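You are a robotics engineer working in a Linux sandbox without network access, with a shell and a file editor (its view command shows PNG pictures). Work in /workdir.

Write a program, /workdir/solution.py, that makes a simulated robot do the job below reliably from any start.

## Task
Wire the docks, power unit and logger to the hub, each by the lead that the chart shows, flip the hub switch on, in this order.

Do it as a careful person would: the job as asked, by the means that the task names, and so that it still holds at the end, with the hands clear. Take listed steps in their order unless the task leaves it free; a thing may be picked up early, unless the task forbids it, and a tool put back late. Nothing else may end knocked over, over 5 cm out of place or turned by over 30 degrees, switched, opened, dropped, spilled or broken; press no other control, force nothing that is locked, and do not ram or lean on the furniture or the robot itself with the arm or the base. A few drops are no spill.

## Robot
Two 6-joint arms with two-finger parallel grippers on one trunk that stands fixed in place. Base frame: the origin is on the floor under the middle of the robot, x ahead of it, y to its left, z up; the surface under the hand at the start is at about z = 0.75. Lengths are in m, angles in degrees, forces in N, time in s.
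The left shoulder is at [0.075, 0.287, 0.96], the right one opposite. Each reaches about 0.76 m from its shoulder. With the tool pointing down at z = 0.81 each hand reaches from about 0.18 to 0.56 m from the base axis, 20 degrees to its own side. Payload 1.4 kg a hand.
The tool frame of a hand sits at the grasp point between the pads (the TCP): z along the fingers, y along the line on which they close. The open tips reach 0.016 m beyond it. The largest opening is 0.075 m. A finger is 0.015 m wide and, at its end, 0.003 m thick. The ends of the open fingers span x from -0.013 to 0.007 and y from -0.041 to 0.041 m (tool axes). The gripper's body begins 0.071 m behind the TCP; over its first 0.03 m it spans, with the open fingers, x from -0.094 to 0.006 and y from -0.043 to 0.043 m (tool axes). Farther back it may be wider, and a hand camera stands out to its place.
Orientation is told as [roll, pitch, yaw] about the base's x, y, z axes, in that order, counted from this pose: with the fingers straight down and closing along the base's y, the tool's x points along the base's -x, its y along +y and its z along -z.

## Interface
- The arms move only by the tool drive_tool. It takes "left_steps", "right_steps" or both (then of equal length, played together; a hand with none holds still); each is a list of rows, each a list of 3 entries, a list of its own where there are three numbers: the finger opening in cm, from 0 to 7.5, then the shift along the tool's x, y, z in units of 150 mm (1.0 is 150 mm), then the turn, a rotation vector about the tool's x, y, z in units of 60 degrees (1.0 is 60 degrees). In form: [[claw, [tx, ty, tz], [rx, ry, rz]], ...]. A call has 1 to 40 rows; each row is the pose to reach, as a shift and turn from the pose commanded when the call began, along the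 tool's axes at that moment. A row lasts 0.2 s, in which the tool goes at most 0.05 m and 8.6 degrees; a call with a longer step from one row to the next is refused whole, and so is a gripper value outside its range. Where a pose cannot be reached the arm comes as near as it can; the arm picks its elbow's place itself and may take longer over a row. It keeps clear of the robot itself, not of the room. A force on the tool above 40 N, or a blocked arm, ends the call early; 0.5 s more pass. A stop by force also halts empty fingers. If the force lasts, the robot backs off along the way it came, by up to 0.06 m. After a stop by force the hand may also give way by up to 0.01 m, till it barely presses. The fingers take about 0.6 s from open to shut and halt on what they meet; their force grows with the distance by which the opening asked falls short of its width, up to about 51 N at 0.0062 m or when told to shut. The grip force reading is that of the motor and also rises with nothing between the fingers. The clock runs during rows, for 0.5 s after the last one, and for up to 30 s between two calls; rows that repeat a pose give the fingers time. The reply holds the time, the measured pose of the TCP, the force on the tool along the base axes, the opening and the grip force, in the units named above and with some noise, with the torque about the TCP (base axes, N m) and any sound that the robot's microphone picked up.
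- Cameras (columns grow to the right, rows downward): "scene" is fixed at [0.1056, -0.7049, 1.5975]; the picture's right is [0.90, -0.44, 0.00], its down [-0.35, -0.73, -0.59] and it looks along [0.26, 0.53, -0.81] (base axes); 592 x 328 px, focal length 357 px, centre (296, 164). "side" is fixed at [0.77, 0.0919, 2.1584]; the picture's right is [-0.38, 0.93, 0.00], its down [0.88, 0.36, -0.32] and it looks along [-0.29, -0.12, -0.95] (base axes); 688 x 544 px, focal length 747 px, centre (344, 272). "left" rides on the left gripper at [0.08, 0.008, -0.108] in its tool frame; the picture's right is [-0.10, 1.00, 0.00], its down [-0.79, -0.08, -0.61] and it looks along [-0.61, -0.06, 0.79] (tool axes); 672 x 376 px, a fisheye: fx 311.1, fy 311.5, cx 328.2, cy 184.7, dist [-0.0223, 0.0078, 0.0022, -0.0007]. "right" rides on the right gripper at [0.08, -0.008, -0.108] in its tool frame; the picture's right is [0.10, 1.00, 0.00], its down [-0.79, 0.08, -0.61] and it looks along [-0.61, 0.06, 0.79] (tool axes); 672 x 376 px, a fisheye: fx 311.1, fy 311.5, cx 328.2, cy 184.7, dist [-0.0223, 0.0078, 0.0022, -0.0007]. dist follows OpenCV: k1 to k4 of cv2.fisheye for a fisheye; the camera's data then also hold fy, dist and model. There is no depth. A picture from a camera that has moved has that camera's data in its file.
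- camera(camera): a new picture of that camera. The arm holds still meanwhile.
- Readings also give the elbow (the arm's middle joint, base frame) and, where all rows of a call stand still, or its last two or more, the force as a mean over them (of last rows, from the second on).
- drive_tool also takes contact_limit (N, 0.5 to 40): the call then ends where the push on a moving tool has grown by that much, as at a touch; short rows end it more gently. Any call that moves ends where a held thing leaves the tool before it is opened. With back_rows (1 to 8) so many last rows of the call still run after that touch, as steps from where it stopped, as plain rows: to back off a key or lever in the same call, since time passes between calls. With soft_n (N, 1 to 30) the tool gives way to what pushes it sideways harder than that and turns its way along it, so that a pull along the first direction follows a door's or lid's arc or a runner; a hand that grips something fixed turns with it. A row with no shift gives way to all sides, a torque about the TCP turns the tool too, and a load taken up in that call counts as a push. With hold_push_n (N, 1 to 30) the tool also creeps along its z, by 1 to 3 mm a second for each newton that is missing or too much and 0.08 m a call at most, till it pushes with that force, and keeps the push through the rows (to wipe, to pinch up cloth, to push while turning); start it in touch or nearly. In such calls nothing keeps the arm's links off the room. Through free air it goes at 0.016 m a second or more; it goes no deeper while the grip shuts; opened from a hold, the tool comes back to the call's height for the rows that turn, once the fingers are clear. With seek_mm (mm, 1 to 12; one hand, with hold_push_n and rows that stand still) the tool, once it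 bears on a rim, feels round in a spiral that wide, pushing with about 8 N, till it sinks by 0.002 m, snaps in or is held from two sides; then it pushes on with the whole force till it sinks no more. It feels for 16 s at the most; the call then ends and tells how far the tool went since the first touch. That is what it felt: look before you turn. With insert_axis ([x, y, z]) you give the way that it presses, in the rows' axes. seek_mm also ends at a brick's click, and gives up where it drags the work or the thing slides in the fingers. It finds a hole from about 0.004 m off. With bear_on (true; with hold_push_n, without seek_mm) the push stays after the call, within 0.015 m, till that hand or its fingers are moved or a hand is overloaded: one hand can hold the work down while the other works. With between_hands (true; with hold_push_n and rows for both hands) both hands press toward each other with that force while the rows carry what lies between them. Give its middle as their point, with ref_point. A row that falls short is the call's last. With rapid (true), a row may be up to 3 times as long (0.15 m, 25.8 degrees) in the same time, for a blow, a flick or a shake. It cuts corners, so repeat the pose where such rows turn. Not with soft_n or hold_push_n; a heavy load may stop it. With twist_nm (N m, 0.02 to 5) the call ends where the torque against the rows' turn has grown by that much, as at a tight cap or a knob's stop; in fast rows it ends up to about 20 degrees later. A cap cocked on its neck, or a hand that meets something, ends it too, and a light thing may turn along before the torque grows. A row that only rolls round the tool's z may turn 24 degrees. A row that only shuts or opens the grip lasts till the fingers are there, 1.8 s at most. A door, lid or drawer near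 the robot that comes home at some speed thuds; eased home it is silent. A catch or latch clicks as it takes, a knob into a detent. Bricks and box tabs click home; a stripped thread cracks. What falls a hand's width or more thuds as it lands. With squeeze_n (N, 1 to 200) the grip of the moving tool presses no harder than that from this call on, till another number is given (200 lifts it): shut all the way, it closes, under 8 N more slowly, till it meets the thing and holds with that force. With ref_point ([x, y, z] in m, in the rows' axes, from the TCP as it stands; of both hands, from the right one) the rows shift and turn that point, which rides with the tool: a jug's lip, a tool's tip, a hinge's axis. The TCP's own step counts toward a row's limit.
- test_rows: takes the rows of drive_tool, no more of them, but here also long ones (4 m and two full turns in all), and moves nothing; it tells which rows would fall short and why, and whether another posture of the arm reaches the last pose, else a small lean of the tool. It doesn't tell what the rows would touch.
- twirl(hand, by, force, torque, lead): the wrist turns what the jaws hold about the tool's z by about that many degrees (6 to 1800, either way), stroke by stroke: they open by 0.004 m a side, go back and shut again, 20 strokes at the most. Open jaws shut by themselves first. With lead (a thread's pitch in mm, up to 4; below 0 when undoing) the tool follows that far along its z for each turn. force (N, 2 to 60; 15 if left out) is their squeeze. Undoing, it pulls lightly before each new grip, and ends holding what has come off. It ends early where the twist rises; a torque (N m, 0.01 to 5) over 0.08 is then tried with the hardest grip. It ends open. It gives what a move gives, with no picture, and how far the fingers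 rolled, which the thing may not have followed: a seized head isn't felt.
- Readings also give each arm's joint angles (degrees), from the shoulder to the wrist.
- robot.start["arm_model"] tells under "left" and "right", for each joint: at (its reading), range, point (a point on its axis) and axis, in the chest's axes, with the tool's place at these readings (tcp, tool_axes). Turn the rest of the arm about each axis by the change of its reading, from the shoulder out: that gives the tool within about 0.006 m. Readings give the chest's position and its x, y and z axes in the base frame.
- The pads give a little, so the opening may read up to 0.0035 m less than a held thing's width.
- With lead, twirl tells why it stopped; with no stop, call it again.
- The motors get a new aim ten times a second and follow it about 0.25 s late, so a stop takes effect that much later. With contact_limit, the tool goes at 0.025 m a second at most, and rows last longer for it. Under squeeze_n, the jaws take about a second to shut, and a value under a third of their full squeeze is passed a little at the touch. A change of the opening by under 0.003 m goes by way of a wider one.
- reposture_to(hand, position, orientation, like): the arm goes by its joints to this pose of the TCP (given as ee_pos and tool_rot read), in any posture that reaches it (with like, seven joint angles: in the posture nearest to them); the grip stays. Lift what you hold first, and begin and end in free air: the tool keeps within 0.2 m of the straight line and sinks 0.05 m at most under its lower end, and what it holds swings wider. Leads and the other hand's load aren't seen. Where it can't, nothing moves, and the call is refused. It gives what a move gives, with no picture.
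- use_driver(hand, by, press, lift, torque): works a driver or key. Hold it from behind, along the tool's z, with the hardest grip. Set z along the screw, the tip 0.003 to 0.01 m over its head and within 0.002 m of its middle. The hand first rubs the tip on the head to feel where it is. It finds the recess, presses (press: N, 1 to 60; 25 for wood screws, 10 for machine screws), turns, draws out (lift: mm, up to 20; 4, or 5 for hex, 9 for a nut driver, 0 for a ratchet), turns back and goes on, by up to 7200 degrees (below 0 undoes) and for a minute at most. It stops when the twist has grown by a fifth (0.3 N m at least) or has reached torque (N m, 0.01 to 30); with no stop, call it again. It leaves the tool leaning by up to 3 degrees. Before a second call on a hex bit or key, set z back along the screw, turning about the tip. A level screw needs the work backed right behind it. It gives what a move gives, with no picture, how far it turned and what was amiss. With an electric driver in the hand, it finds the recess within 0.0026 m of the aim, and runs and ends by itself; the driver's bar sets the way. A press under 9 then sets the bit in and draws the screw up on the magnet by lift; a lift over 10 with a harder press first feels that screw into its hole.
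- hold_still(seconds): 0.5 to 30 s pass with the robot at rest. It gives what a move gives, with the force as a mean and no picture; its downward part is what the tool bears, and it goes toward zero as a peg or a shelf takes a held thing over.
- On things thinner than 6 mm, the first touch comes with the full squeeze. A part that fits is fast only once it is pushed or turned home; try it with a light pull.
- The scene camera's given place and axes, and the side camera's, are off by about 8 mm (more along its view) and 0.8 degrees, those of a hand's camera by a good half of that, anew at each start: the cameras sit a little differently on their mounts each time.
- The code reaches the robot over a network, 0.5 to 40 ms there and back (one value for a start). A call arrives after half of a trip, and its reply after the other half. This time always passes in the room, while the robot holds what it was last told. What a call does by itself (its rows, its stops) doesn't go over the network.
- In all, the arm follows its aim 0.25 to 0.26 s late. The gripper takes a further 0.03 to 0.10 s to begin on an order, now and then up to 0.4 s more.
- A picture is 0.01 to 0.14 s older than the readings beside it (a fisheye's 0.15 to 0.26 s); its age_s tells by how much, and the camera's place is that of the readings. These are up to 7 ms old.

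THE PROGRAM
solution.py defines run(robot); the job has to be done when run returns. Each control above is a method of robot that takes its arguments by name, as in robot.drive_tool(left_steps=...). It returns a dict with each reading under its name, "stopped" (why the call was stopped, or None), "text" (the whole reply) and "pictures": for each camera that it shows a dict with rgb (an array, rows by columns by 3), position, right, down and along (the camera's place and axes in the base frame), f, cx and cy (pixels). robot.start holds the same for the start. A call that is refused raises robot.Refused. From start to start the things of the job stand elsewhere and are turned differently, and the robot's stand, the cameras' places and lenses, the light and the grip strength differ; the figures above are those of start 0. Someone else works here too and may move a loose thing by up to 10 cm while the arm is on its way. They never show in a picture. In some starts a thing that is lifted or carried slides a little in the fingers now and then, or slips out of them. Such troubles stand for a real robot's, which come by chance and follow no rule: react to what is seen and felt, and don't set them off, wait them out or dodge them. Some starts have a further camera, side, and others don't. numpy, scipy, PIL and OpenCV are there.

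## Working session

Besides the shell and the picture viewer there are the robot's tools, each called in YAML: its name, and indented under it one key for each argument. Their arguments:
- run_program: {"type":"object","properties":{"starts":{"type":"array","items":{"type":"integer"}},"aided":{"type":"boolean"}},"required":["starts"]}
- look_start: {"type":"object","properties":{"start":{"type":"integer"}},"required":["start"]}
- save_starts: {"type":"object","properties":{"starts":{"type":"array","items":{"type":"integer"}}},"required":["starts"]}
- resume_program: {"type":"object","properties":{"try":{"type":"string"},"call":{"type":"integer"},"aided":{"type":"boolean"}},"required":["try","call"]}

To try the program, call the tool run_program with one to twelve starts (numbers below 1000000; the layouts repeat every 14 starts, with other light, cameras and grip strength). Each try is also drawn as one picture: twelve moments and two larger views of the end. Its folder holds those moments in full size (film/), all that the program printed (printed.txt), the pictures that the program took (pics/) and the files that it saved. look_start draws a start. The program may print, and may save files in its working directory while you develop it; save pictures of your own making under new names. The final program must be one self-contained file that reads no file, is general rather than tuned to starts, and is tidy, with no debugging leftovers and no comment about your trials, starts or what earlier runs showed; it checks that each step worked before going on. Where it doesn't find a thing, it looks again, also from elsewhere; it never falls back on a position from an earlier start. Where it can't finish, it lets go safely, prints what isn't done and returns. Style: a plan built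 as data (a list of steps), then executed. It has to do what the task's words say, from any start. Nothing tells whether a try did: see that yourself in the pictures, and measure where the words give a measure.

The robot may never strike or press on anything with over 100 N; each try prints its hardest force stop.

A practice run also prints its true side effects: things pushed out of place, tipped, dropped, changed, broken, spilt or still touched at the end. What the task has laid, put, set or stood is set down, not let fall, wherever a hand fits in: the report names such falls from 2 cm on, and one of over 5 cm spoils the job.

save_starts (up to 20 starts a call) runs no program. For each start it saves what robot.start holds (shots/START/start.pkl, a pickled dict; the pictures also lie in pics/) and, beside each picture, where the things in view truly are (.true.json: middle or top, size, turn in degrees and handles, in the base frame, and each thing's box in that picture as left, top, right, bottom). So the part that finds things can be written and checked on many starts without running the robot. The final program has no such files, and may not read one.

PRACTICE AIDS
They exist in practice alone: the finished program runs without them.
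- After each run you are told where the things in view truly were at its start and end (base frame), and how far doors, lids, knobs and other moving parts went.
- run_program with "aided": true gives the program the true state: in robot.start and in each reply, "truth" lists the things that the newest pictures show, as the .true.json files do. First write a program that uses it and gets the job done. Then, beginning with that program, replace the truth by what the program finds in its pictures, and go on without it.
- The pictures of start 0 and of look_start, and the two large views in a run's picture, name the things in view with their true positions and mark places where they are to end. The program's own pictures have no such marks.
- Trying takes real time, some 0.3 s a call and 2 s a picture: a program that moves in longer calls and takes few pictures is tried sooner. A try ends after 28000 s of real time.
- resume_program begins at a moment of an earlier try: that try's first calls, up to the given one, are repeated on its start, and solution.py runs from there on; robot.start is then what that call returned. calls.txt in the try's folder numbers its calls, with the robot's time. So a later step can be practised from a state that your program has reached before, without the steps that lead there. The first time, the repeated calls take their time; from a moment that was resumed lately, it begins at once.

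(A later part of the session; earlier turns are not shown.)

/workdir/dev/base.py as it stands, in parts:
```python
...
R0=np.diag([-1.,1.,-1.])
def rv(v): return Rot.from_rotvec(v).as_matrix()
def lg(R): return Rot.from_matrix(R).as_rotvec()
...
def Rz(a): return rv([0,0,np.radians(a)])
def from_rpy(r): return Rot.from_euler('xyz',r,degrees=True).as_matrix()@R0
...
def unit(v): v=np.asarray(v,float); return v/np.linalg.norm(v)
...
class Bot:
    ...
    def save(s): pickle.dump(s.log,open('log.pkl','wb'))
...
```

View /workdir/view/a.png

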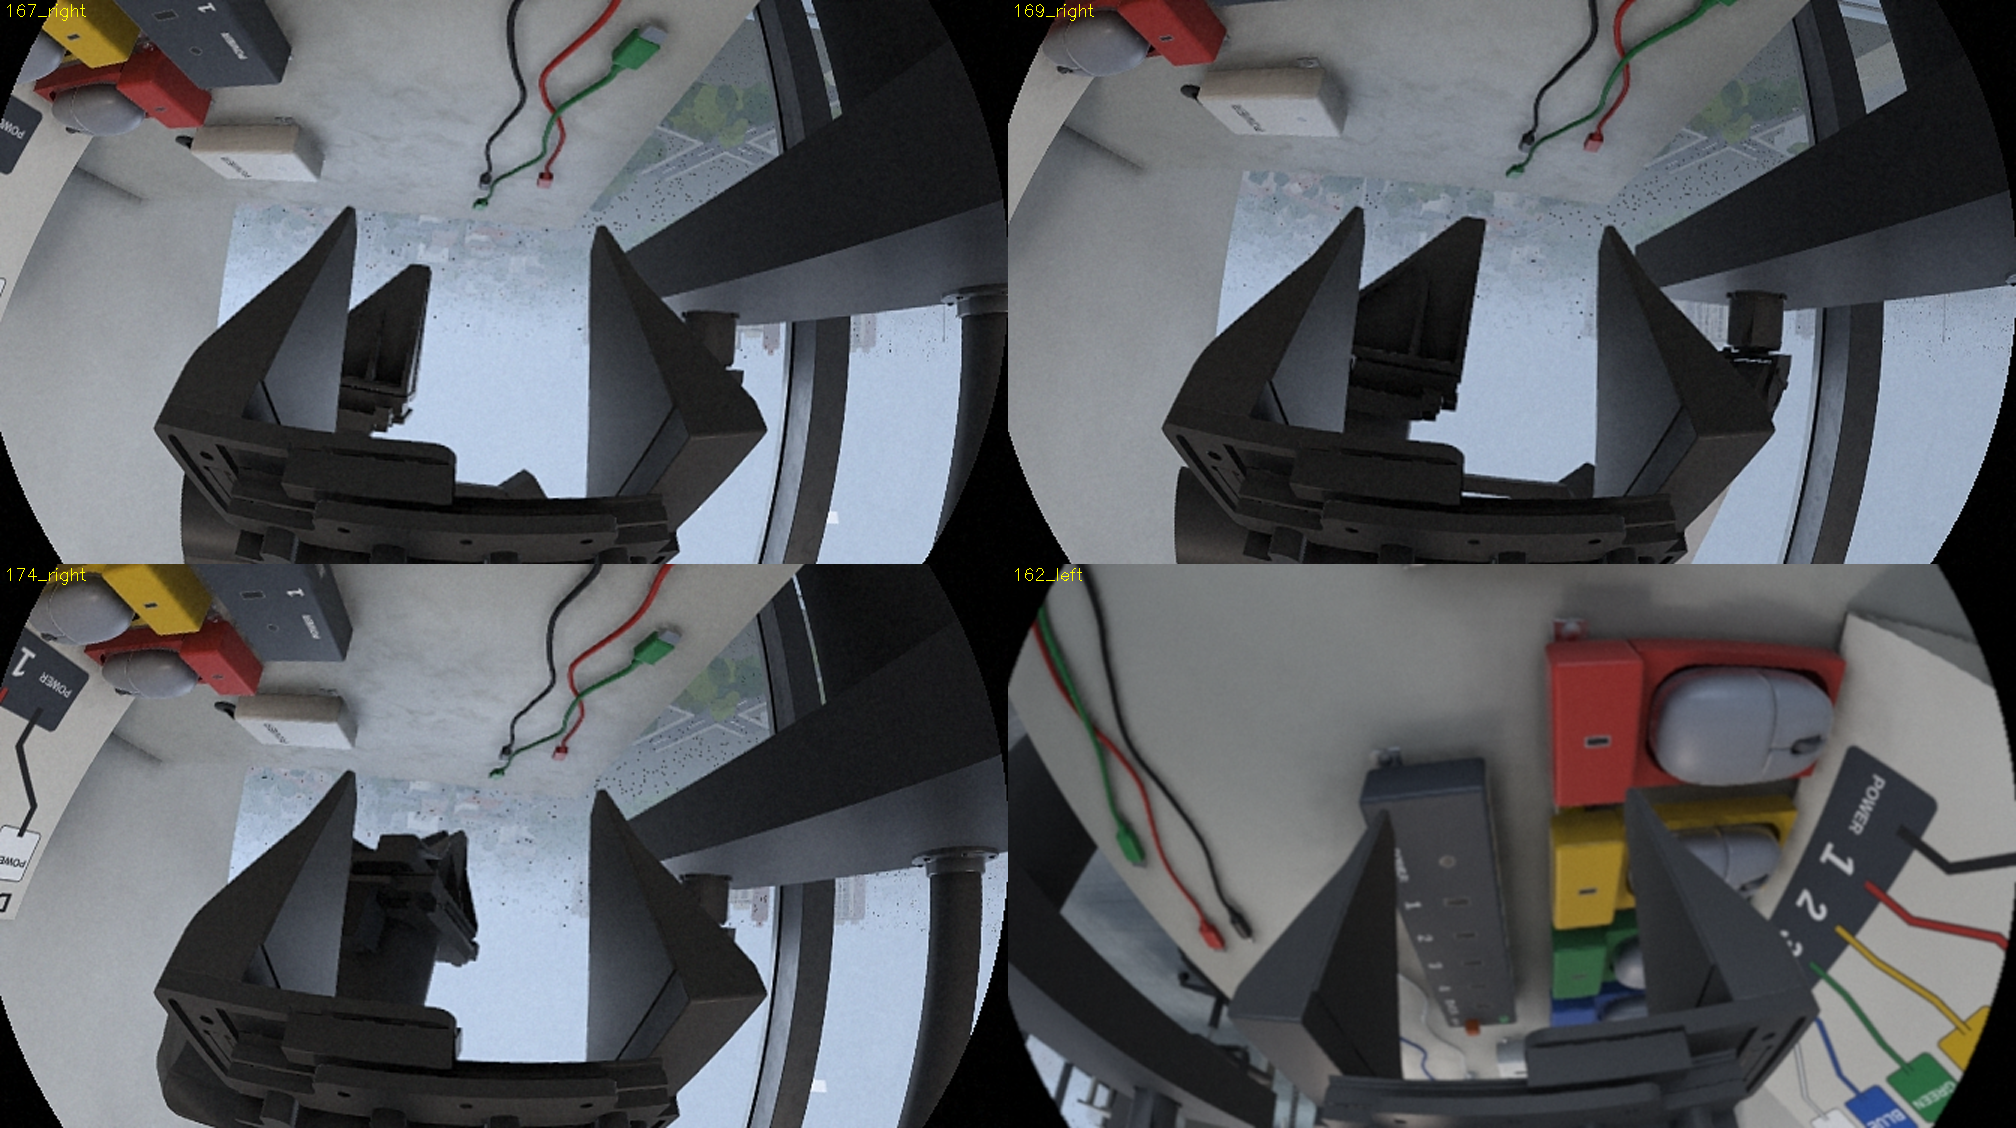

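```bash
cd /workdir; cat > dev/fit.py <<'E'
import numpy as np, cv2, pickle, sys
sys.path.insert(0,'/workdir/dev')
from base import *
class Cam:
    def __init__(s,d):
        s.rgb=d['rgb']; s.p=np.array(d['position'],float)
        M=np.array([d['right'],d['down'],d['along']],float).T; u,_,v=np.linalg.svd(M); s.R=u@v
        s.f=np.array([d['f'],d.get('fy',d['f'])]); s.c=np.array([d['cx'],d['cy']]); s.k=d.get('dist')
        s.img=cv2.GaussianBlur(np.log(s.rgb.astype(np.float32)+12),(0,0),0.7)
    def proj(s,P,p=None,R=None):
        d=(np.asarray(P)-(s.p if p is None else p))@(s.R if R is None else R)
        if s.k is None: return s.c+s.f*d[...,:2]/d[...,2:]
        r=np.hypot(d[...,0],d[...,1]); th=np.arctan2(r,d[...,2]); t2=th*th; k=s.k
        td=th*(1+t2*(k[0]+t2*(k[1]+t2*(k[2]+t2*k[3]))))
        return s.c+s.f*d[...,:2]*(td/np.maximum(r,1e-9))[...,None]
    def ray(s,uv):
        m=(np.asarray(uv,float)-s.c)/s.f
        if s.k is None: d=np.concatenate([m,np.ones_like(m[...,:1])],-1)
        else:
            td=np.maximum(np.linalg.norm(m,axis=-1,keepdims=True),1e-9); th=td.copy(); k=s.k
            for _ in range(5): t2=th*th; th=td/(1+t2*(k[0]+t2*(k[1]+t2*(k[2]+t2*k[3]))))
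            d=np.concatenate([m/td*np.sin(th),np.cos(th)],-1)
        return (d/np.linalg.norm(d,axis=-1,keepdims=True))@s.R.T
    def samp(s,uv,img=None):
        img=s.img if img is None else img
        sh=uv.shape[:-1]; u=(uv.reshape(-1,sh[-1],2)-OFF).astype(np.float32)
        return cv2.remap(img,u[...,0],u[...,1],cv2.INTER_LINEAR,borderMode=cv2.BORDER_REPLICATE).reshape(sh+img.shape[2:])
    def ortho(s,z,x0,x1,y0,y1,res,img=None):
        X,Y=np.meshgrid(np.arange(x1,x0,-res),np.arange(y1,y0,-res),indexing='ij')
        return s.samp(s.proj(np.stack([X,Y,np.full_like(X,z)],-1)),img)
OFF=0.0
G=dict(hx0=-.034,hx1=.026,hy=.13,hz=.03,dx0=.058,dx1=.094,dy=.036,dz=.035,bx1=.215,bz=.015,px0=0.0,px1=.105,py=.0375,pz=.035,pc=.275,
       dsx=.076,psx=.022,r=.0012,pitch=.034,dp=.1,dyc=0.,hyc=0.)
def boxes(g):
    B=[(g['hx0'],g['hx1'],g['hyc']-g['hy'],g['hyc']+g['hy'],g['hz'])]
    for k in(1.5,.5,-.5,-1.5): y=k*g['dp']+g['dyc']; B.append((g['dx0'],g['dx1'],y-g['dy'],y+g['dy'],g['dz']))
    for k in(1,-1): y=k*g['pc']+g['dyc']; B.append((g['px0'],g['px1'],y-g['py'],y+g['py'],g['pz']))
    return np.array(B)
def sockets(g):
    S=[[0,k*g['pitch'],g['hz']] for k in(2.5,1.5,.5,-.5,-1.5,-2.5)]
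    S+=[[g['dsx'],k*g['dp']+g['dyc'],g['dz']] for k in(1.5,.5,-.5,-1.5)]+[[g['psx'],k*g['pc']+g['dyc'],g['pz']] for k in(1,-1)]
    return np.array(S)
COL=np.array([(48,52,62),(150,30,30),(180,140,25),(25,100,45),(30,60,150),(170,170,165),(170,170,165),(125,125,118)],np.float32)
def feat(L):
    return np.stack([L[...,0]-L[...,1],(L[...,0]+L[...,1])/2-L[...,2],0.6*L.mean(-1)],-1)
def coarse(c,g,o,span=0.1,yaws=(-6,-3,0,3,6),scales=(0.92,1,1.08),mask=None):
    res=0.004; x0,x1,y0,y1=-.06,.12,-.34,.34
    X,Y=np.meshgrid(np.arange(x1,x0,-res),np.arange(y1,y0,-res),indexing='ij')
    T=np.tile(COL[7],X.shape+(1,))
    for b,col in zip(boxes(g),COL): T[(X>b[0])&(X<b[1])&(Y>b[2])&(Y<b[3])]=col
    T=feat(np.log(T+12)); T=(T-feat(np.log(COL[7]+12))).astype(np.float32)
    F=feat(c.img); best=None
    X,Y=np.meshgrid(np.arange(x1+span,x0-span,-res),np.arange(y1+span,y0-span,-res),indexing='ij')
    for yw in yaws:
      for sc in scales:
        P=np.stack([X,Y,0*X],-1)@Rz(yw).T*sc+o+[0,0,.032]; uv=c.proj(P)
        v=(uv[...,0]>2)&(uv[...,1]>2)&(uv[...,0]<c.rgb.shape[1]-3)&(uv[...,1]<c.rgb.shape[0]-3)
        if mask is not None: v&=c.samp(uv,mask)>0.9
        if v.sum()<200: continue
        I=c.samp(uv,F); I=((I-np.median(I[v],0))*v[...,None]).astype(np.float32)
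        m=cv2.matchTemplate(I,T,cv2.TM_CCORR)
        e=cv2.matchTemplate(v.astype(np.float32),(T*T).sum(-1),cv2.TM_CCORR)
        m=(m-0.35*e)
        i,j=np.unravel_index(m.argmax(),m.shape)
        if best is None or m[i,j]>best[0]: best=(m[i,j],yw,sc,np.array([span-i*res,span-j*res,0]))
    _,yw,sc,d=best
    c.p=(Rz(-yw)@(c.p-o-[0,0,.032]))/sc-d+o+[0,0,.032]; c.R=Rz(-yw)@c.R
    return best
def pieces(g,n=None):
    out=[]; r=g['r']; E=np.eye(3)
    for bi,(x0,x1,y0,y1,z) in enumerate(boxes(g)):
        def add(P,Q,n1,n2,N,kind):
            P=np.array(P)-r*(n1+n2);Q=np.array(Q)-r*(n1+n2); t=unit(Q-P); P=P+t*.004;Q=Q-t*.004
            for k in range(N): out.append(np.r_[P+(Q-P)*(k+.5)/N,(Q-P)/N/2,n1,n2,bi,kind])
        nx=[3,2,2,2,2,5,5][bi]; ny=[12,3,3,3,3,3,3][bi]
        for x,s in((x0,-1),(x1,1)):
            add((x,y0,z),(x,y1,z),E[2],s*E[0],ny,0)
            if s<0: add((x,y0,0),(x,y1,0),-E[2],s*E[0],ny,1)
            for y,t in((y0,-1),(y1,1)):
                if s<0 or bi in(0,5,6): add((x,y,0),(x,y,z),t*E[1],s*E[0],1,2)
        for y,t in((y0,-1),(y1,1)): add((x0,y,z),(x1,y,z),E[2],t*E[1],nx,0)
    return np.array(out)
def locus(pc,g,eye):
    C,T,n1,n2=pc[:,:3],pc[:,3:6],pc[:,6:9],pc[:,9:12]; v=eye-C
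    f1,f2=(v*n1).sum(1),(v*n2).sum(1); m=np.cross(T,v); m/=np.linalg.norm(m,axis=1)[:,None]
    m*=np.sign((m*(n1+n2)).sum(1))[:,None]
    both=(f1>0)&(f2>0); m[both]=(n1+n2)[both]/2**.5
    dist=np.linalg.norm(v,axis=1)
    vis=((f1>0)|(f2>0))&(np.abs(f1)>0.12*dist)&(np.abs(f2)>0.12*dist)
    return C+g['r']*m,vis,both
def hidden(P,eye,g):
    B=boxes(g); M=B[1:5].copy(); M[:,0]=g['dx1']+.004;M[:,1]=g['bx1'];M[:,4]=.045; B=np.vstack([B,M])
    lo=np.c_[B[:,0],B[:,2],0*B[:,0]]+.002; hi=np.c_[B[:,1],B[:,3],B[:,4]]-.002
    d=(eye-P)[:,None]; a=(lo-P[:,None])/d; b=(hi-P[:,None])/d
    t0=np.minimum(a,b).max(-1); t1=np.maximum(a,b).min(-1)
    return ((t1>t0)&(t1>0)).any(1)
def measure(c,g,o,rng,mask):
    pc=pieces(g); P,vis,both=locus(pc,g,c.p-o); vis&=~hidden(P,c.p-o,g)
    T=pc[:,3:6]; uv=c.proj(P[:,None]+T[:,None]*np.linspace(-.8,.8,7)[:,None]+o)
    t=uv[:,-1]-uv[:,0]; L=np.linalg.norm(t,axis=1); N=np.c_[-t[:,1],t[:,0]]/L[:,None]
    H,W=c.rgb.shape[:2]; vis&=(uv[...,0].min(1)>6)&(uv[...,1].min(1)>6)&(uv[...,0].max(1)<W-6)&(uv[...,1].max(1)<H-6)&(L>3)
    if mask is not None: vis&=c.samp(uv,mask).min(1)>0.9
    s=np.arange(-rng-1,rng+1.1,.5)
    pr=c.samp(uv[:,None]+s[:,None,None]*N[:,None,None]).mean(2)
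    gr=np.linalg.norm(pr[:,2:]-pr[:,:-2],axis=-1); s=s[1:-1]
    pk=np.zeros_like(gr); pk[:,1:-1]=gr[:,1:-1]*((gr[:,1:-1]>=gr[:,2:])&(gr[:,1:-1]>gr[:,:-2]))
    k=(np.minimum(pk,.3)*np.exp(-.5*(s/rng*1.5)**2)).argmax(1).clip(1,len(s)-2); i=np.arange(len(k))
    a,b,d=gr[i,k-1],gr[i,k],gr[i,k+1]; off=s[k]+.5*np.clip(.5*(a-d)/np.minimum(a-2*b+d,-1e-6),-1,1)
    vis&=pk[i,k]>.04
    w=np.minimum(b/.12,1)*np.where(pc[:,13]==1,.3,1)*np.where(both,.6,1)
    return np.where(vis)[0],(uv[:,3]+N*off[:,None])[vis],N[vis],w[vis]
def resid(c,g,o,m,p,R,pc=None):
    idx,uv,N,w=m; pc=pieces(g) if pc is None else pc
    P,_,_=locus(pc[idx],g,c.p-o)
    return ((c.proj(P+o,p,R)-uv)*N).sum(1)
def refine(c,g,o,mask=None,ranges=(14,10,7,5,3,2,2),sp=0.03,sr=0.1):
    p0,Rr=c.p.copy(),c.R.copy(); pc=pieces(g)
    for rng in ranges:
        m=measure(c,g,o,rng,mask)
        if len(m[0])<8: return None
        for it in range(4):
            r=resid(c,g,o,m,c.p,c.R,pc); J=np.zeros((len(r),6))
            for k in range(3):
                e=np.eye(3)[k]*1e-5
                J[:,k]=(resid(c,g,o,m,c.p+e,c.R,pc)-r)/1e-5; J[:,3+k]=(resid(c,g,o,m,c.p,rv(e)@c.R,pc)-r)/1e-5
            sc=rng*(.6 if it<2 else .25); w=m[3]/(1+(r/sc)**2)**2/sc**2
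            W0=np.diag([sp**-2]*3+[sr**-2]*3); x0=np.r_[c.p-p0,lg(c.R@Rr.T)]
            Hs=J.T@(J*w[:,None]); d=-np.linalg.solve(Hs+W0,J.T@(w*r)+W0@x0); c.p=c.p+d[:3]; c.R=rv(d[3:])@c.R
    r=resid(c,g,o,m,c.p,c.R,pc); c.H=Hs; c.m=m; c.r=r
    return len(r),(np.abs(r)<.7).sum(),np.median(np.abs(r))
def draw(c,g,o,sc=1):
    im=cv2.resize(c.rgb[...,::-1],None,fx=sc,fy=sc,interpolation=cv2.INTER_CUBIC).copy(); pc=pieces(g); P,vis,_=locus(pc,g,c.p-o); vis&=~hidden(P,c.p-o,g)
    f=lambda q:tuple(int(round(v*8)) for v in (q-OFF+.5)*sc-.5)
    for p,t in zip(P[vis],pc[vis,3:6]): cv2.line(im,f(c.proj(p+o-t*.5)),f(c.proj(p+o+t*.5)),(255,0,255),1,cv2.LINE_AA,3)
    for p in sockets(g): cv2.circle(im,f(c.proj(p+o)),10,(0,255,255),-1,cv2.LINE_AA,3)
    return im
def handmask(ims):
    M=np.max([i.astype(np.float32).mean(-1) for i in ims],0); S=np.std([i.astype(np.float32) for i in ims],0).mean(-1)
    return cv2.erode((S>17).astype(np.uint8),np.ones((7,7))).astype(np.float32)
E
cat > dev/t1.py <<'E'
from fit import *
L=pickle.load(open('/workdir/runs/003_start0/log.pkl','rb'))
o=np.array([.493,-.093,.75]); ims=[]
for h in('right','left'):
    rs=[r for t,r in L if t.startswith('cam '+h) and 'grip' not in t]
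    mask=handmask([r['pictures'][h]['rgb'] for r in rs]); np.save(f'/workdir/dev/mask_{h}.npy',mask)
    for i,r in enumerate(rs):
        c=Cam(r['pictures'][h]); p0,Rr=c.p.copy(),c.R.copy()
        b=coarse(c,G,o,0.05,mask=mask); q=refine(c,G,o,mask)
        if i%5==0: ims.append(draw(c,G,o)); print(h,i,b[1:],q,np.round((c.p-p0)*1e3,1),np.round(np.degrees(lg(c.R@Rr.T)),1))
cv2.imwrite('/workdir/view/a.png',np.vstack([np.hstack(ims[k:k+3]) for k in(0,3,6,9)]))
E
cd dev; time python3 t1.py
```

```text
right 0 (3, 0.92, array([-0.038, -0.006,  0.   ])) (94, np.int64(63), np.float64(0.38965838243705214)) [11.5  9.  14.9] [ 1.2 -0.3 -0.8]
right 5 (6, 0.92, array([-0.05 , -0.026,  0.   ])) (91, np.int64(58), np.float64(0.4540366852892628)) [ -0.6  20.1 -12.4] [ 0.4 -6.6 -2.5]
right 10 (6, 0.92, array([-0.05,  0.01,  0.  ])) (80, np.int64(56), np.float64(0.37234741349862804)) [22.  10.1 14.5] [ 1.1 -1.1 -1.6]
right 15 (0, 0.92, array([ 0.002, -0.042,  0.   ])) (35, np.int64(20), np.float64(0.37234054346599077)) [-5.7 17.8  8.8] [ 0.  -1.6 -0.6]
right 20 (0, 0.92, array([-0.014, -0.038,  0.   ])) (69, np.int64(51), np.float64(0.22642579022048132)) [ 7.3  5.5 15.8] [-0.2  1.2 -0.8]
right 25 (0, 0.92, array([-0.006, -0.042,  0.   ])) (52, np.int64(27), np.float64(0.5831234057958472)) [17.3 17.   3.8] [1.1 2.7 1.2]
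left 0 (6, 1, array([ 0.014, -0.022,  0.   ])) (63, np.int64(37), np.float64(0.43058529078285046)) [ 8.8 20.5 -0.8] [ 0.   2.  -3.7]
left 5 (3, 1.08, array([ 0.006, -0.018,  0.   ])) (57, np.int64(29), np.float64(0.648854503220794)) [ 7.2  2.9 10.6] [0.4 3.6 0.3]
left 10 (3, 1, array([ 0.018, -0.018,  0.   ])) (49, np.int64(33), np.float64(0.2508546778724831)) [6.7 3.5 3.4] [ 2.1  2.5 -0.8]
left 15 (6, 1.08, array([ 0.018, -0.022,  0.   ])) (81, np.int64(36), np.float64(0.7705228934570192)) [ -0.8   9.  -12.7] [ 2.8  0.2 -1.7]
left 20 (6, 1, array([ 0.026, -0.026,  0.   ])) (80, np.int64(52), np.float64(0.5249608039029956)) [-5.1 28.9 10.6] [ 1.5  2.5 -4.2]
left 25 (3, 1, array([ 0.01 , -0.014,  0.   ])) (60, np.int64(33), np.float64(0.5676284425010873)) [ 7.8  3.3 -0.2] [ 1.6  1.9 -1.4]
real	0m14.412s
user	0m13.441s
sys	0m0.870s
```

View /workdir/view/a.png

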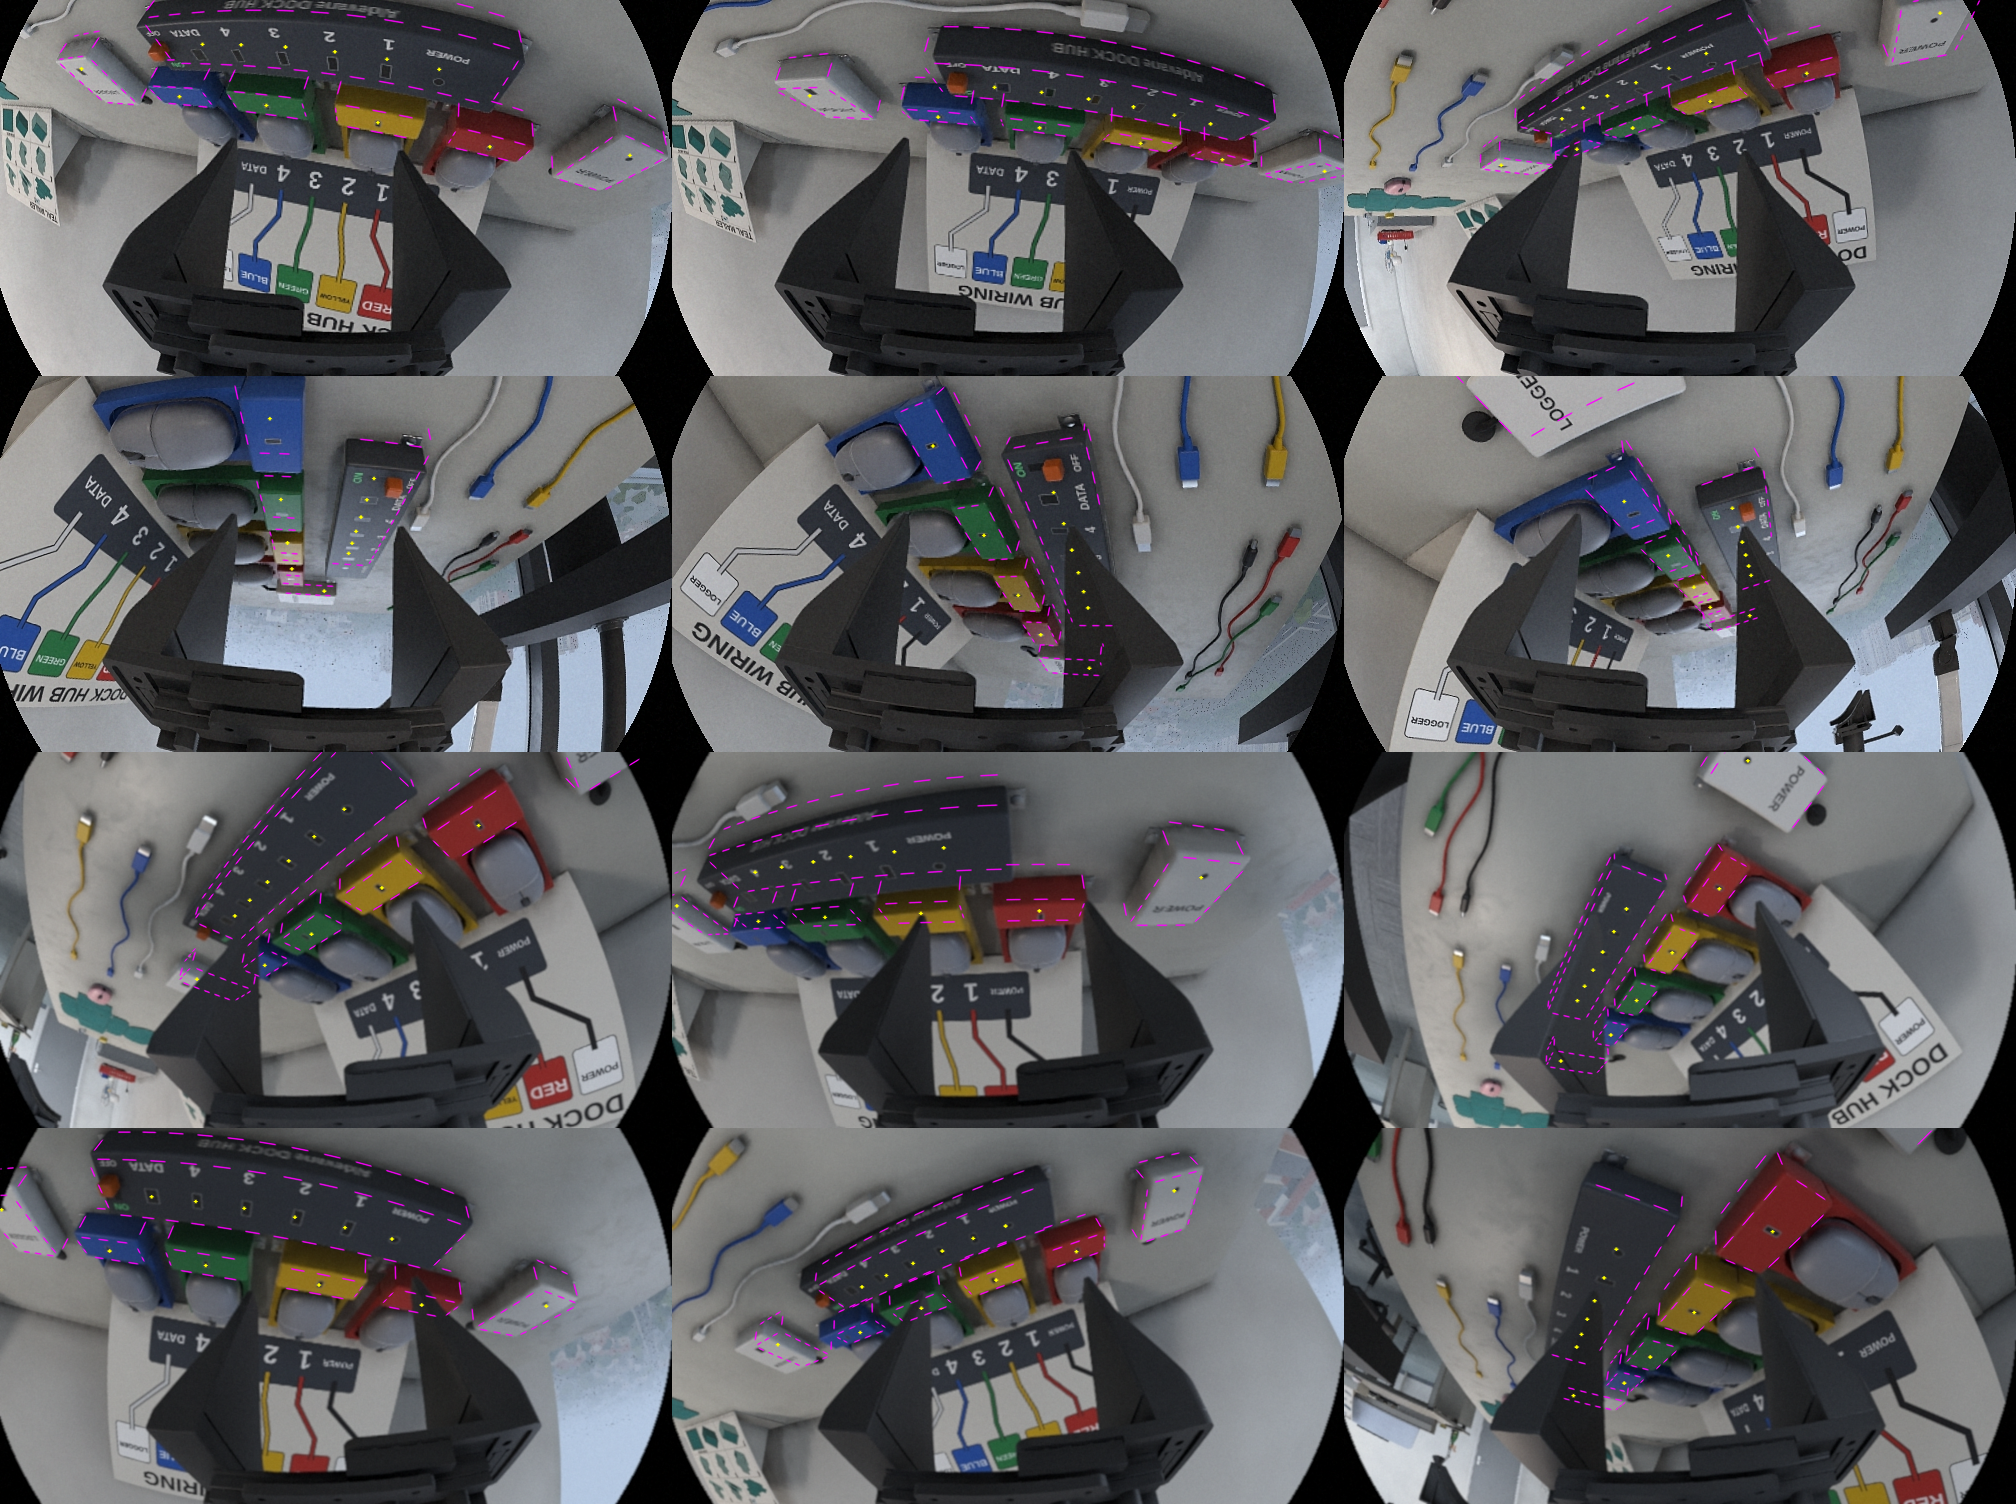

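```bash
cd /workdir/dev; cat > t2.py <<'E'
from fit import *
import fit
from scipy.optimize import least_squares
g=dict(G); g['hz']=.025
cams=[]
for i in range(14):
    d=pickle.load(open(f'/workdir/shots/{i}/start.pkl','rb'))
    c=Cam(d['pictures']['side']); p0=c.p.copy(); o=np.array([.46,-.09,.75])
    b=coarse(c,g,o,0.14,yaws=(0,),scales=(1,)); o=o+b[3]; c.p=p0.copy()
    q=refine(c,g,o,None,(5,4,3,2,2),sp=.008,sr=.01); print(i,o,q,np.round((c.p-p0)*1e3,1)); cams.append((c,o,None))
L=pickle.load(open('/workdir/runs/003_start0/log.pkl','rb'))+pickle.load(open('/workdir/runs/002_start0/log.pkl','rb'))[:12]
o=np.array([.493,-.093,.75])+[.006,0,0]
for h in('right','left'):
    mask=np.load(f'mask_{h}.npy')
    for t,r in L:
        if t.startswith('cam '+h) and 'grip' not in t and 'hyst' not in t:
            c=Cam(r['pictures'][h]); p0,Rr=c.p.copy(),c.R.copy()
            if c.R[2,2]>-0.55: continue
            b=coarse(c,g,o,0.04,mask=mask,scales=(1,)); q=refine(c,g,o,mask)
            print(h,q,np.round((c.p-p0)*1e3,1),np.round(np.degrees(lg(c.R@Rr.T)),1))
            if q and q[0]>45 and q[1]>.6*q[0]: cams.append((c,o,mask))
keys=['hx1','hx0','hy','hz','dx1','dx0','dy','dz','px0','px1','py','pz','pc','dp','r']
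for it,rng in enumerate((5,4,3,2,2,2)):
    for c,o,m in cams: refine(c,g,o,m,(rng,rng),sp=.05)
    Hs=np.zeros((len(keys),)*2); bs=np.zeros(len(keys)); tot=[]
    gs=[{**g,k:g[k]+1e-5} for k in keys]; pcs=[pieces(x) for x in gs]; pc=pieces(g)
    for c,o,_ in cams:
        m=c.m; r=resid(c,g,o,m,c.p,c.R,pc); tot+=list(r)
        Jg=np.array([(resid(c,x,o,m,c.p,c.R,p)-r)/1e-5 for x,p in zip(gs,pcs)]).T
        J=np.array([(resid(c,g,o,m,c.p+e,c.R,pc)-r)/1e-5 for e in np.eye(3)*1e-5]+[(resid(c,g,o,m,c.p,rv(e)@c.R,pc)-r)/1e-5 for e in np.eye(3)*1e-5]).T
        w=np.sqrt(m[3]/(1+(r/(rng*.35))**2)**2); J*=w[:,None];Jg*=w[:,None]; rw=r*w
        Pj=np.eye(len(r))-J@np.linalg.pinv(J); Hs+=Jg.T@Pj@Jg; bs+=Jg.T@Pj@rw
    reg=np.array([1e12 if k in('dp','hx0') else 1e4 for k in keys])
    d=-np.linalg.solve(Hs+np.diag(reg),bs)
    for k,x in zip(keys,d): g[k]+=x
    print(np.median(np.abs(tot)),{k:round(float(g[k])*1e3,1) for k in keys})
pickle.dump((g,cams),open('geo.pkl','wb'))
E
time python3 t2.py
```

```text
0 [ 0.5   -0.094  0.75 ] (78, np.int64(43), np.float64(0.39081072794587707)) [-1.5 -1.1 -5.5]
1 [ 0.476 -0.098  0.75 ] (120, np.int64(69), np.float64(0.5491343595911268)) [-1.7 -4.2  3.8]
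2 [ 0.48  -0.046  0.75 ] (34, np.int64(28), np.float64(0.10127382294642742)) [1.8 2.2 4.8]
3 [ 0.484 -0.03   0.75 ] (118, np.int64(71), np.float64(0.5240500092495605)) [-1.1  3.5  7. ]
4 [ 0.492 -0.086  0.75 ] (107, np.int64(66), np.float64(0.5502719547549921)) [-1.7  3.2  6.8]
5 [ 0.496 -0.146  0.75 ] (51, np.int64(38), np.float64(0.36704819409943584)) [ 3.  -0.6 10.5]
6 [ 0.528 -0.142  0.75 ] (95, np.int64(51), np.float64(0.6066684253303666)) [-0.1  0.8  2.6]
7 [ 0.532 -0.13   0.75 ] (48, np.int64(38), np.float64(0.383355993137368)) [3.  0.8 1.4]
8 [ 0.388 -0.086  0.75 ] (73, np.int64(38), np.float64(0.5977997112090421)) [0.7 1.2 4.3]
9 [ 0.448 -0.094  0.75 ] (33, np.int64(27), np.float64(0.26803342151091725)) [ 0.9 -2.3  7.3]
10 [ 0.456 -0.042  0.75 ] (23, np.int64(16), np.float64(0.3634355468536753)) [-0.   3.4  6.1]
11 [ 0.488 -0.042  0.75 ] (93, np.int64(69), np.float64(0.4186458437906415)) [1.6 1.  8.2]
12 [ 0.4   -0.134  0.75 ] (89, np.int64(53), np.float64(0.6060640423632525)) [-0.9 -0.7 -0.8]
13 [ 0.488 -0.086  0.75 ] (59, np.int64(53), np.float64(0.18549655863018363)) [ 2.2  6.5 14.4]
right (49, np.int64(34), np.float64(0.3624896404614958)) [14.1 11.   9.2] [ 0.3  0.5 -1. ]
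right (80, np.int64(52), np.float64(0.45228862214706683)) [23.2  5.4 11.1] [-0.2  1.1 -1. ]
right (66, np.int64(43), np.float64(0.27950568304132073)) [28.3  1.3 12.1] [ 0.1  0.9 -0.8]
right (80, np.int64(49), np.float64(0.5232332753415666)) [-1.8  3.4 -0.5] [-0.1 -3.5 -0.8]
right (44, np.int64(34), np.float64(0.2813896215484236)) [ 13.1  44.8 -30. ] [ 0.8 -6.8  0.1]
right (83, np.int64(56), np.float64(0.4566007193184468)) [26.3  8.9 18.3] [-0.6  2.3 -0.7]
right (42, np.int64(37), np.float64(0.18892800734375448)) [13.7  2.4  7.1] [ 0.3  1.5 -1. ]
right (107, np.int64(67), np.float64(0.42999037744718077)) [28.6 10.3 15.9] [ 0.2  1.3 -0.8]
right (80, np.int64(48), np.float64(0.39612429775677127)) [17.5  6.2  7.6] [-0.2  0.4 -0.7]
right (56, np.int64(37), np.float64(0.37443119787299134)) [ 25.    9.4 -11.7] [ 2.1 -5.3  0.7]
right (48, np.int64(36), np.float64(0.3692760890809432)) [17.  39.6  5.4] [-0.6 -1.2 -0.9]
left (49, np.int64(34), np.float64(0.3644968373501364)) [-6.3  3.1 -9.2] [ 2.1 -1.4 -0.6]
left (32, np.int64(21), np.float64(0.36044575788984834)) [ 2.8  2.9 -7. ] [ 1.9 -0.8 -0.8]
left (27, np.int64(15), np.float64(0.6083733546436884)) [17.3  3.4 -7.8] [ 0.6  1.6 -3.7]
0.5745028934628699 {'hx1': 25.9, 'hx0': -34.0, 'hy': 130.0, 'hz': 24.6, 'dx1': 94.5, 'dx0': 58.6, 'dy': 36.2, 'dz': 31.2, 'px0': 0.6, 'px1': 106.2, 'py': 37.3, 'pz': 31.3, 'pc': 275.3, 'dp': 100.0, 'r': 0.4}
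0.4047553234090211 {'hx1': 26.9, 'hx0': -34.0, 'hy': 130.0, 'hz': 25.3, 'dx1': 95.7, 'dx0': 59.0, 'dy': 36.7, 'dz': 28.9, 'px0': 0.7, 'px1': 107.6, 'py': 37.4, 'pz': 29.2, 'pc': 275.4, 'dp': 100.0, 'r': 1.3}
0.2724388831417125 {'hx1': 27.1, 'hx0': -34.0, 'hy': 129.9, 'hz': 26.5, 'dx1': 96.2, 'dx0': 59.3, 'dy': 36.9, 'dz': 28.0, 'px0': 0.6, 'px1': 108.2, 'py': 37.4, 'pz': 28.1, 'pc': 275.5, 'dp': 100.0, 'r': 1.5}
0.19691300730623668 {'hx1': 27.0, 'hx0': -34.0, 'hy': 129.8, 'hz': 26.9, 'dx1': 96.4, 'dx0': 59.4, 'dy': 36.8, 'dz': 27.3, 'px0': 0.6, 'px1': 108.6, 'py': 37.3, 'pz': 27.3, 'pc': 275.5, 'dp': 100.0, 'r': 1.3}
0.17711316403434216 {'hx1': 27.2, 'hx0': -34.0, 'hy': 129.8, 'hz': 27.9, 'dx1': 96.8, 'dx0': 59.3, 'dy': 37.0, 'dz': 27.3, 'px0': 0.3, 'px1': 109.2, 'py': 37.4, 'pz': 27.1, 'pc': 275.8, 'dp': 100.0, 'r': 1.8}
0.14875739266338772 {'hx1': 27.2, 'hx0': -34.0, 'hy': 129.8, 'hz': 28.5, 'dx1': 96.9, 'dx0': 59.1, 'dy': 37.1, 'dz': 27.2, 'px0': 0.2, 'px1': 109.3, 'py': 37.5, 'pz': 27.1, 'pc': 275.9, 'dp': 100.0, 'r': 2.0}/workdir/dev/fit.py:94: RuntimeWarning: divide by zero encountered in divide
  d=(eye-P)[:,None]; a=(lo-P[:,None])/d; b=(hi-P[:,None])/d

real	0m8.928s
user	0m8.212s
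sys	0m0.693s
```

```bash
cd /workdir/dev; cat >> fit.py <<'E'
G.update(hx1=.028,hz=.030,dx0=.059,dx1=.097,dy=.037,dz=.028,px0=0.,px1=.110,pz=.028,pc=.276,r=.002,dsx=.078)
def face_pts(g,eye):
    P=[];K=[]
    for bi,(x0,x1,y0,y1,z) in enumerate(boxes(g)):
        X,Y=np.meshgrid(np.linspace(x0+.003,x1-.003,5),np.linspace(y0+.003,y1-.003,int((y1-y0)/.009)))
        P.append(np.c_[X.ravel(),Y.ravel(),0*X.ravel()+z]); K+=[bi]*X.size
        for zz in(.005,.014,.023):
            y=np.linspace(y0+.003,y1-.003,int((y1-y0)/.012)); x=np.linspace(x0+.003,x1-.003,4)
            Q=[np.c_[0*y+x0,y,0*y+zz]]+([np.c_[x,0*x+y0,0*x+zz]] if eye[1]<y0 else [])+([np.c_[x,0*x+y1,0*x+zz]] if eye[1]>y1 else [])
            for q in Q: P.append(q); K+=[bi]*len(q)
    X,Y=np.meshgrid(np.arange(-.07,.09,.012),np.arange(-.36,.36,.012)); P.append(np.c_[X.ravel(),Y.ravel(),0*X.ravel()]); K+=[7]*X.size
    P=np.vstack(P);K=np.array(K); v=~hidden(P,eye,g); return P[v],K[v]
def coarse2(c,g,o,mask,span=6):
    P,K=face_pts(g,c.p-o); P=P+o; F=feat(cv2.GaussianBlur(c.img,(0,0),1.5)); H,W=F.shape[:2]
    uv=c.proj(P); v=(uv[:,0]>0)&(uv[:,1]>0)&(uv[:,0]<W)&(uv[:,1]<H); P,K=P[v],K[v]
    mk=mask.copy(); mk[[0,-1]]=0; mk[:,[0,-1]]=0
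    ref=np.median(c.samp(c.proj(P[K==7])[None],F)[0],0); T=feat(np.log(COL+12))-feat(np.log(COL[7]+12))
    Lk=np.stack([np.minimum(np.linalg.norm(F-ref-t,axis=-1),.7) for t in T],-1); Lk=np.where(mk[...,None]>0,Lk,.33)
    wt=np.minimum(1/np.linalg.norm(P-c.p,axis=1),6)
    def cost(p,R):
        uv=np.rint(c.proj(P,p,R)).astype(int); return (Lk[uv[:,1].clip(0,H-1),uv[:,0].clip(0,W-1),K]*wt).sum()/wt.sum()
    a=np.radians(np.arange(-span,span+.1,1.))
    best=min(((cost(c.p,c.R@rv([x,y,z])),x,y,z) for x in a for y in a for z in np.radians([-3,0,3])))
    c.R=c.R@rv(best[1:]); b=best[0]; piv=c.p+c.R[:,2]*.2; p0=c.p.copy()
    for st in(.02,.01,.005):
        for _ in range(8):
            C=[(c.p,rv(e*st)@c.R) for e in np.r_[np.eye(3),-np.eye(3)]]+[(piv+rv(e*st)@(c.p-piv),rv(e*st)@c.R) for e in np.r_[np.eye(3),-np.eye(3)]]+[(c.p+c.R[:,2]*s*st*.2,c.R) for s in(1,-1)]
            v=[cost(*x)+10*((x[0]-p0)**2).sum() for x in C]; k=np.argmin(v)
            if v[k]>=b: break
            b=v[k]; c.p,c.R=C[k]
    return b
E
cat > t3.py <<'E'
from fit import *
np.seterr(all='ignore')
g=dict(G); _,cams=pickle.load(open('geo.pkl','rb')); cams=cams[:14]
L=pickle.load(open('/workdir/runs/003_start0/log.pkl','rb'))+pickle.load(open('/workdir/runs/002_start0/log.pkl','rb'))[:12]
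o=np.array([.499,-.093,.75])
for h in('right','left'):
    mask=np.load(f'mask_{h}.npy')
    for t,r in L:
        if t.startswith('cam '+h) and 'grip' not in t:
            c=Cam(r['pictures'][h]); c.p0,c.R0=c.p.copy(),c.R.copy(); c.h=h; c.q=np.array(r[h+'_joint angles'])[[0,1,3,4,5,6]]; c.tag=t
            c.tp,c.tR=np.array(r[h+'_ee_pos']),from_rpy(r[h+'_tool_rot'])
            b=coarse2(c,g,o,mask); q=refine(c,g,o,mask,(7,5,4,3,2,2))
            if q and q[0]>25 and q[1]>.6*q[0]: cams.append((c,o,mask))
            else: print('drop',h,b,q)
keys=['hx1','hx0','hy','hz','dx1','dx0','dy','dz','px0','px1','py','pz','pc','dp','r']
for it,rng in enumerate((3,3,2,2,2,2,2)):
    for c,o,m in cams: refine(c,g,o,m,(rng,rng),sp=.05)
    Hs=np.zeros((len(keys),)*2); bs=np.zeros(len(keys)); tot=[]
    gs=[{**g,k:g[k]+1e-5} for k in keys]; pcs=[pieces(x) for x in gs]; pc=pieces(g)
    for c,o,_ in cams:
        m=c.m; r=resid(c,g,o,m,c.p,c.R,pc); tot+=list(r)
        Jg=np.array([(resid(c,x,o,m,c.p,c.R,p)-r)/1e-5 for x,p in zip(gs,pcs)]).T
        J=np.array([(resid(c,g,o,m,c.p+e,c.R,pc)-r)/1e-5 for e in np.eye(3)*1e-5]+[(resid(c,g,o,m,c.p,rv(e)@c.R,pc)-r)/1e-5 for e in np.eye(3)*1e-5]).T
        w=np.sqrt(m[3]/(1+(r/(rng*.35))**2)**2); J*=w[:,None];Jg*=w[:,None]; rw=r*w
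        Pj=np.eye(len(r))-J@np.linalg.pinv(J); Hs+=Jg.T@Pj@Jg; bs+=Jg.T@Pj@rw
    reg=np.array([1e12 if k in('dp','hx0') else 1e4 for k in keys])
    d=-np.linalg.solve(Hs+np.diag(reg),bs)
    for k,x in zip(keys,d): g[k]+=x
print(np.median(np.abs(tot)),{k:round(float(g[k])*1e3,1) for k in keys})
for c,o,m in cams[14:]:
    print(c.tag[4:],c.q,len(c.r),(abs(c.r)<.7).sum(),np.round((c.p-c.p0)*1e3,1),np.round(np.degrees(lg(c.R@c.R0.T)),1))
pickle.dump((g,cams),open('geo2.pkl','wb'))
E
time python3 t3.py
```

```text
Traceback (most recent call last):
  File "/workdir/dev/t3.py", line 10, in <module>
    c=Cam(r['pictures'][h]); c.p0,c.R0=c.p.copy(),c.R.copy(); c.h=h; c.q=np.array(r[h+'_joint angles'])[[0,1,3,4,5,6]]; c.tag=t
                                                                                  ~^^^^^^^^^^^^^^^^^^^
KeyError: 'right_joint angles'

real	0m1.059s
user	0m0.627s
sys	0m0.216s
```

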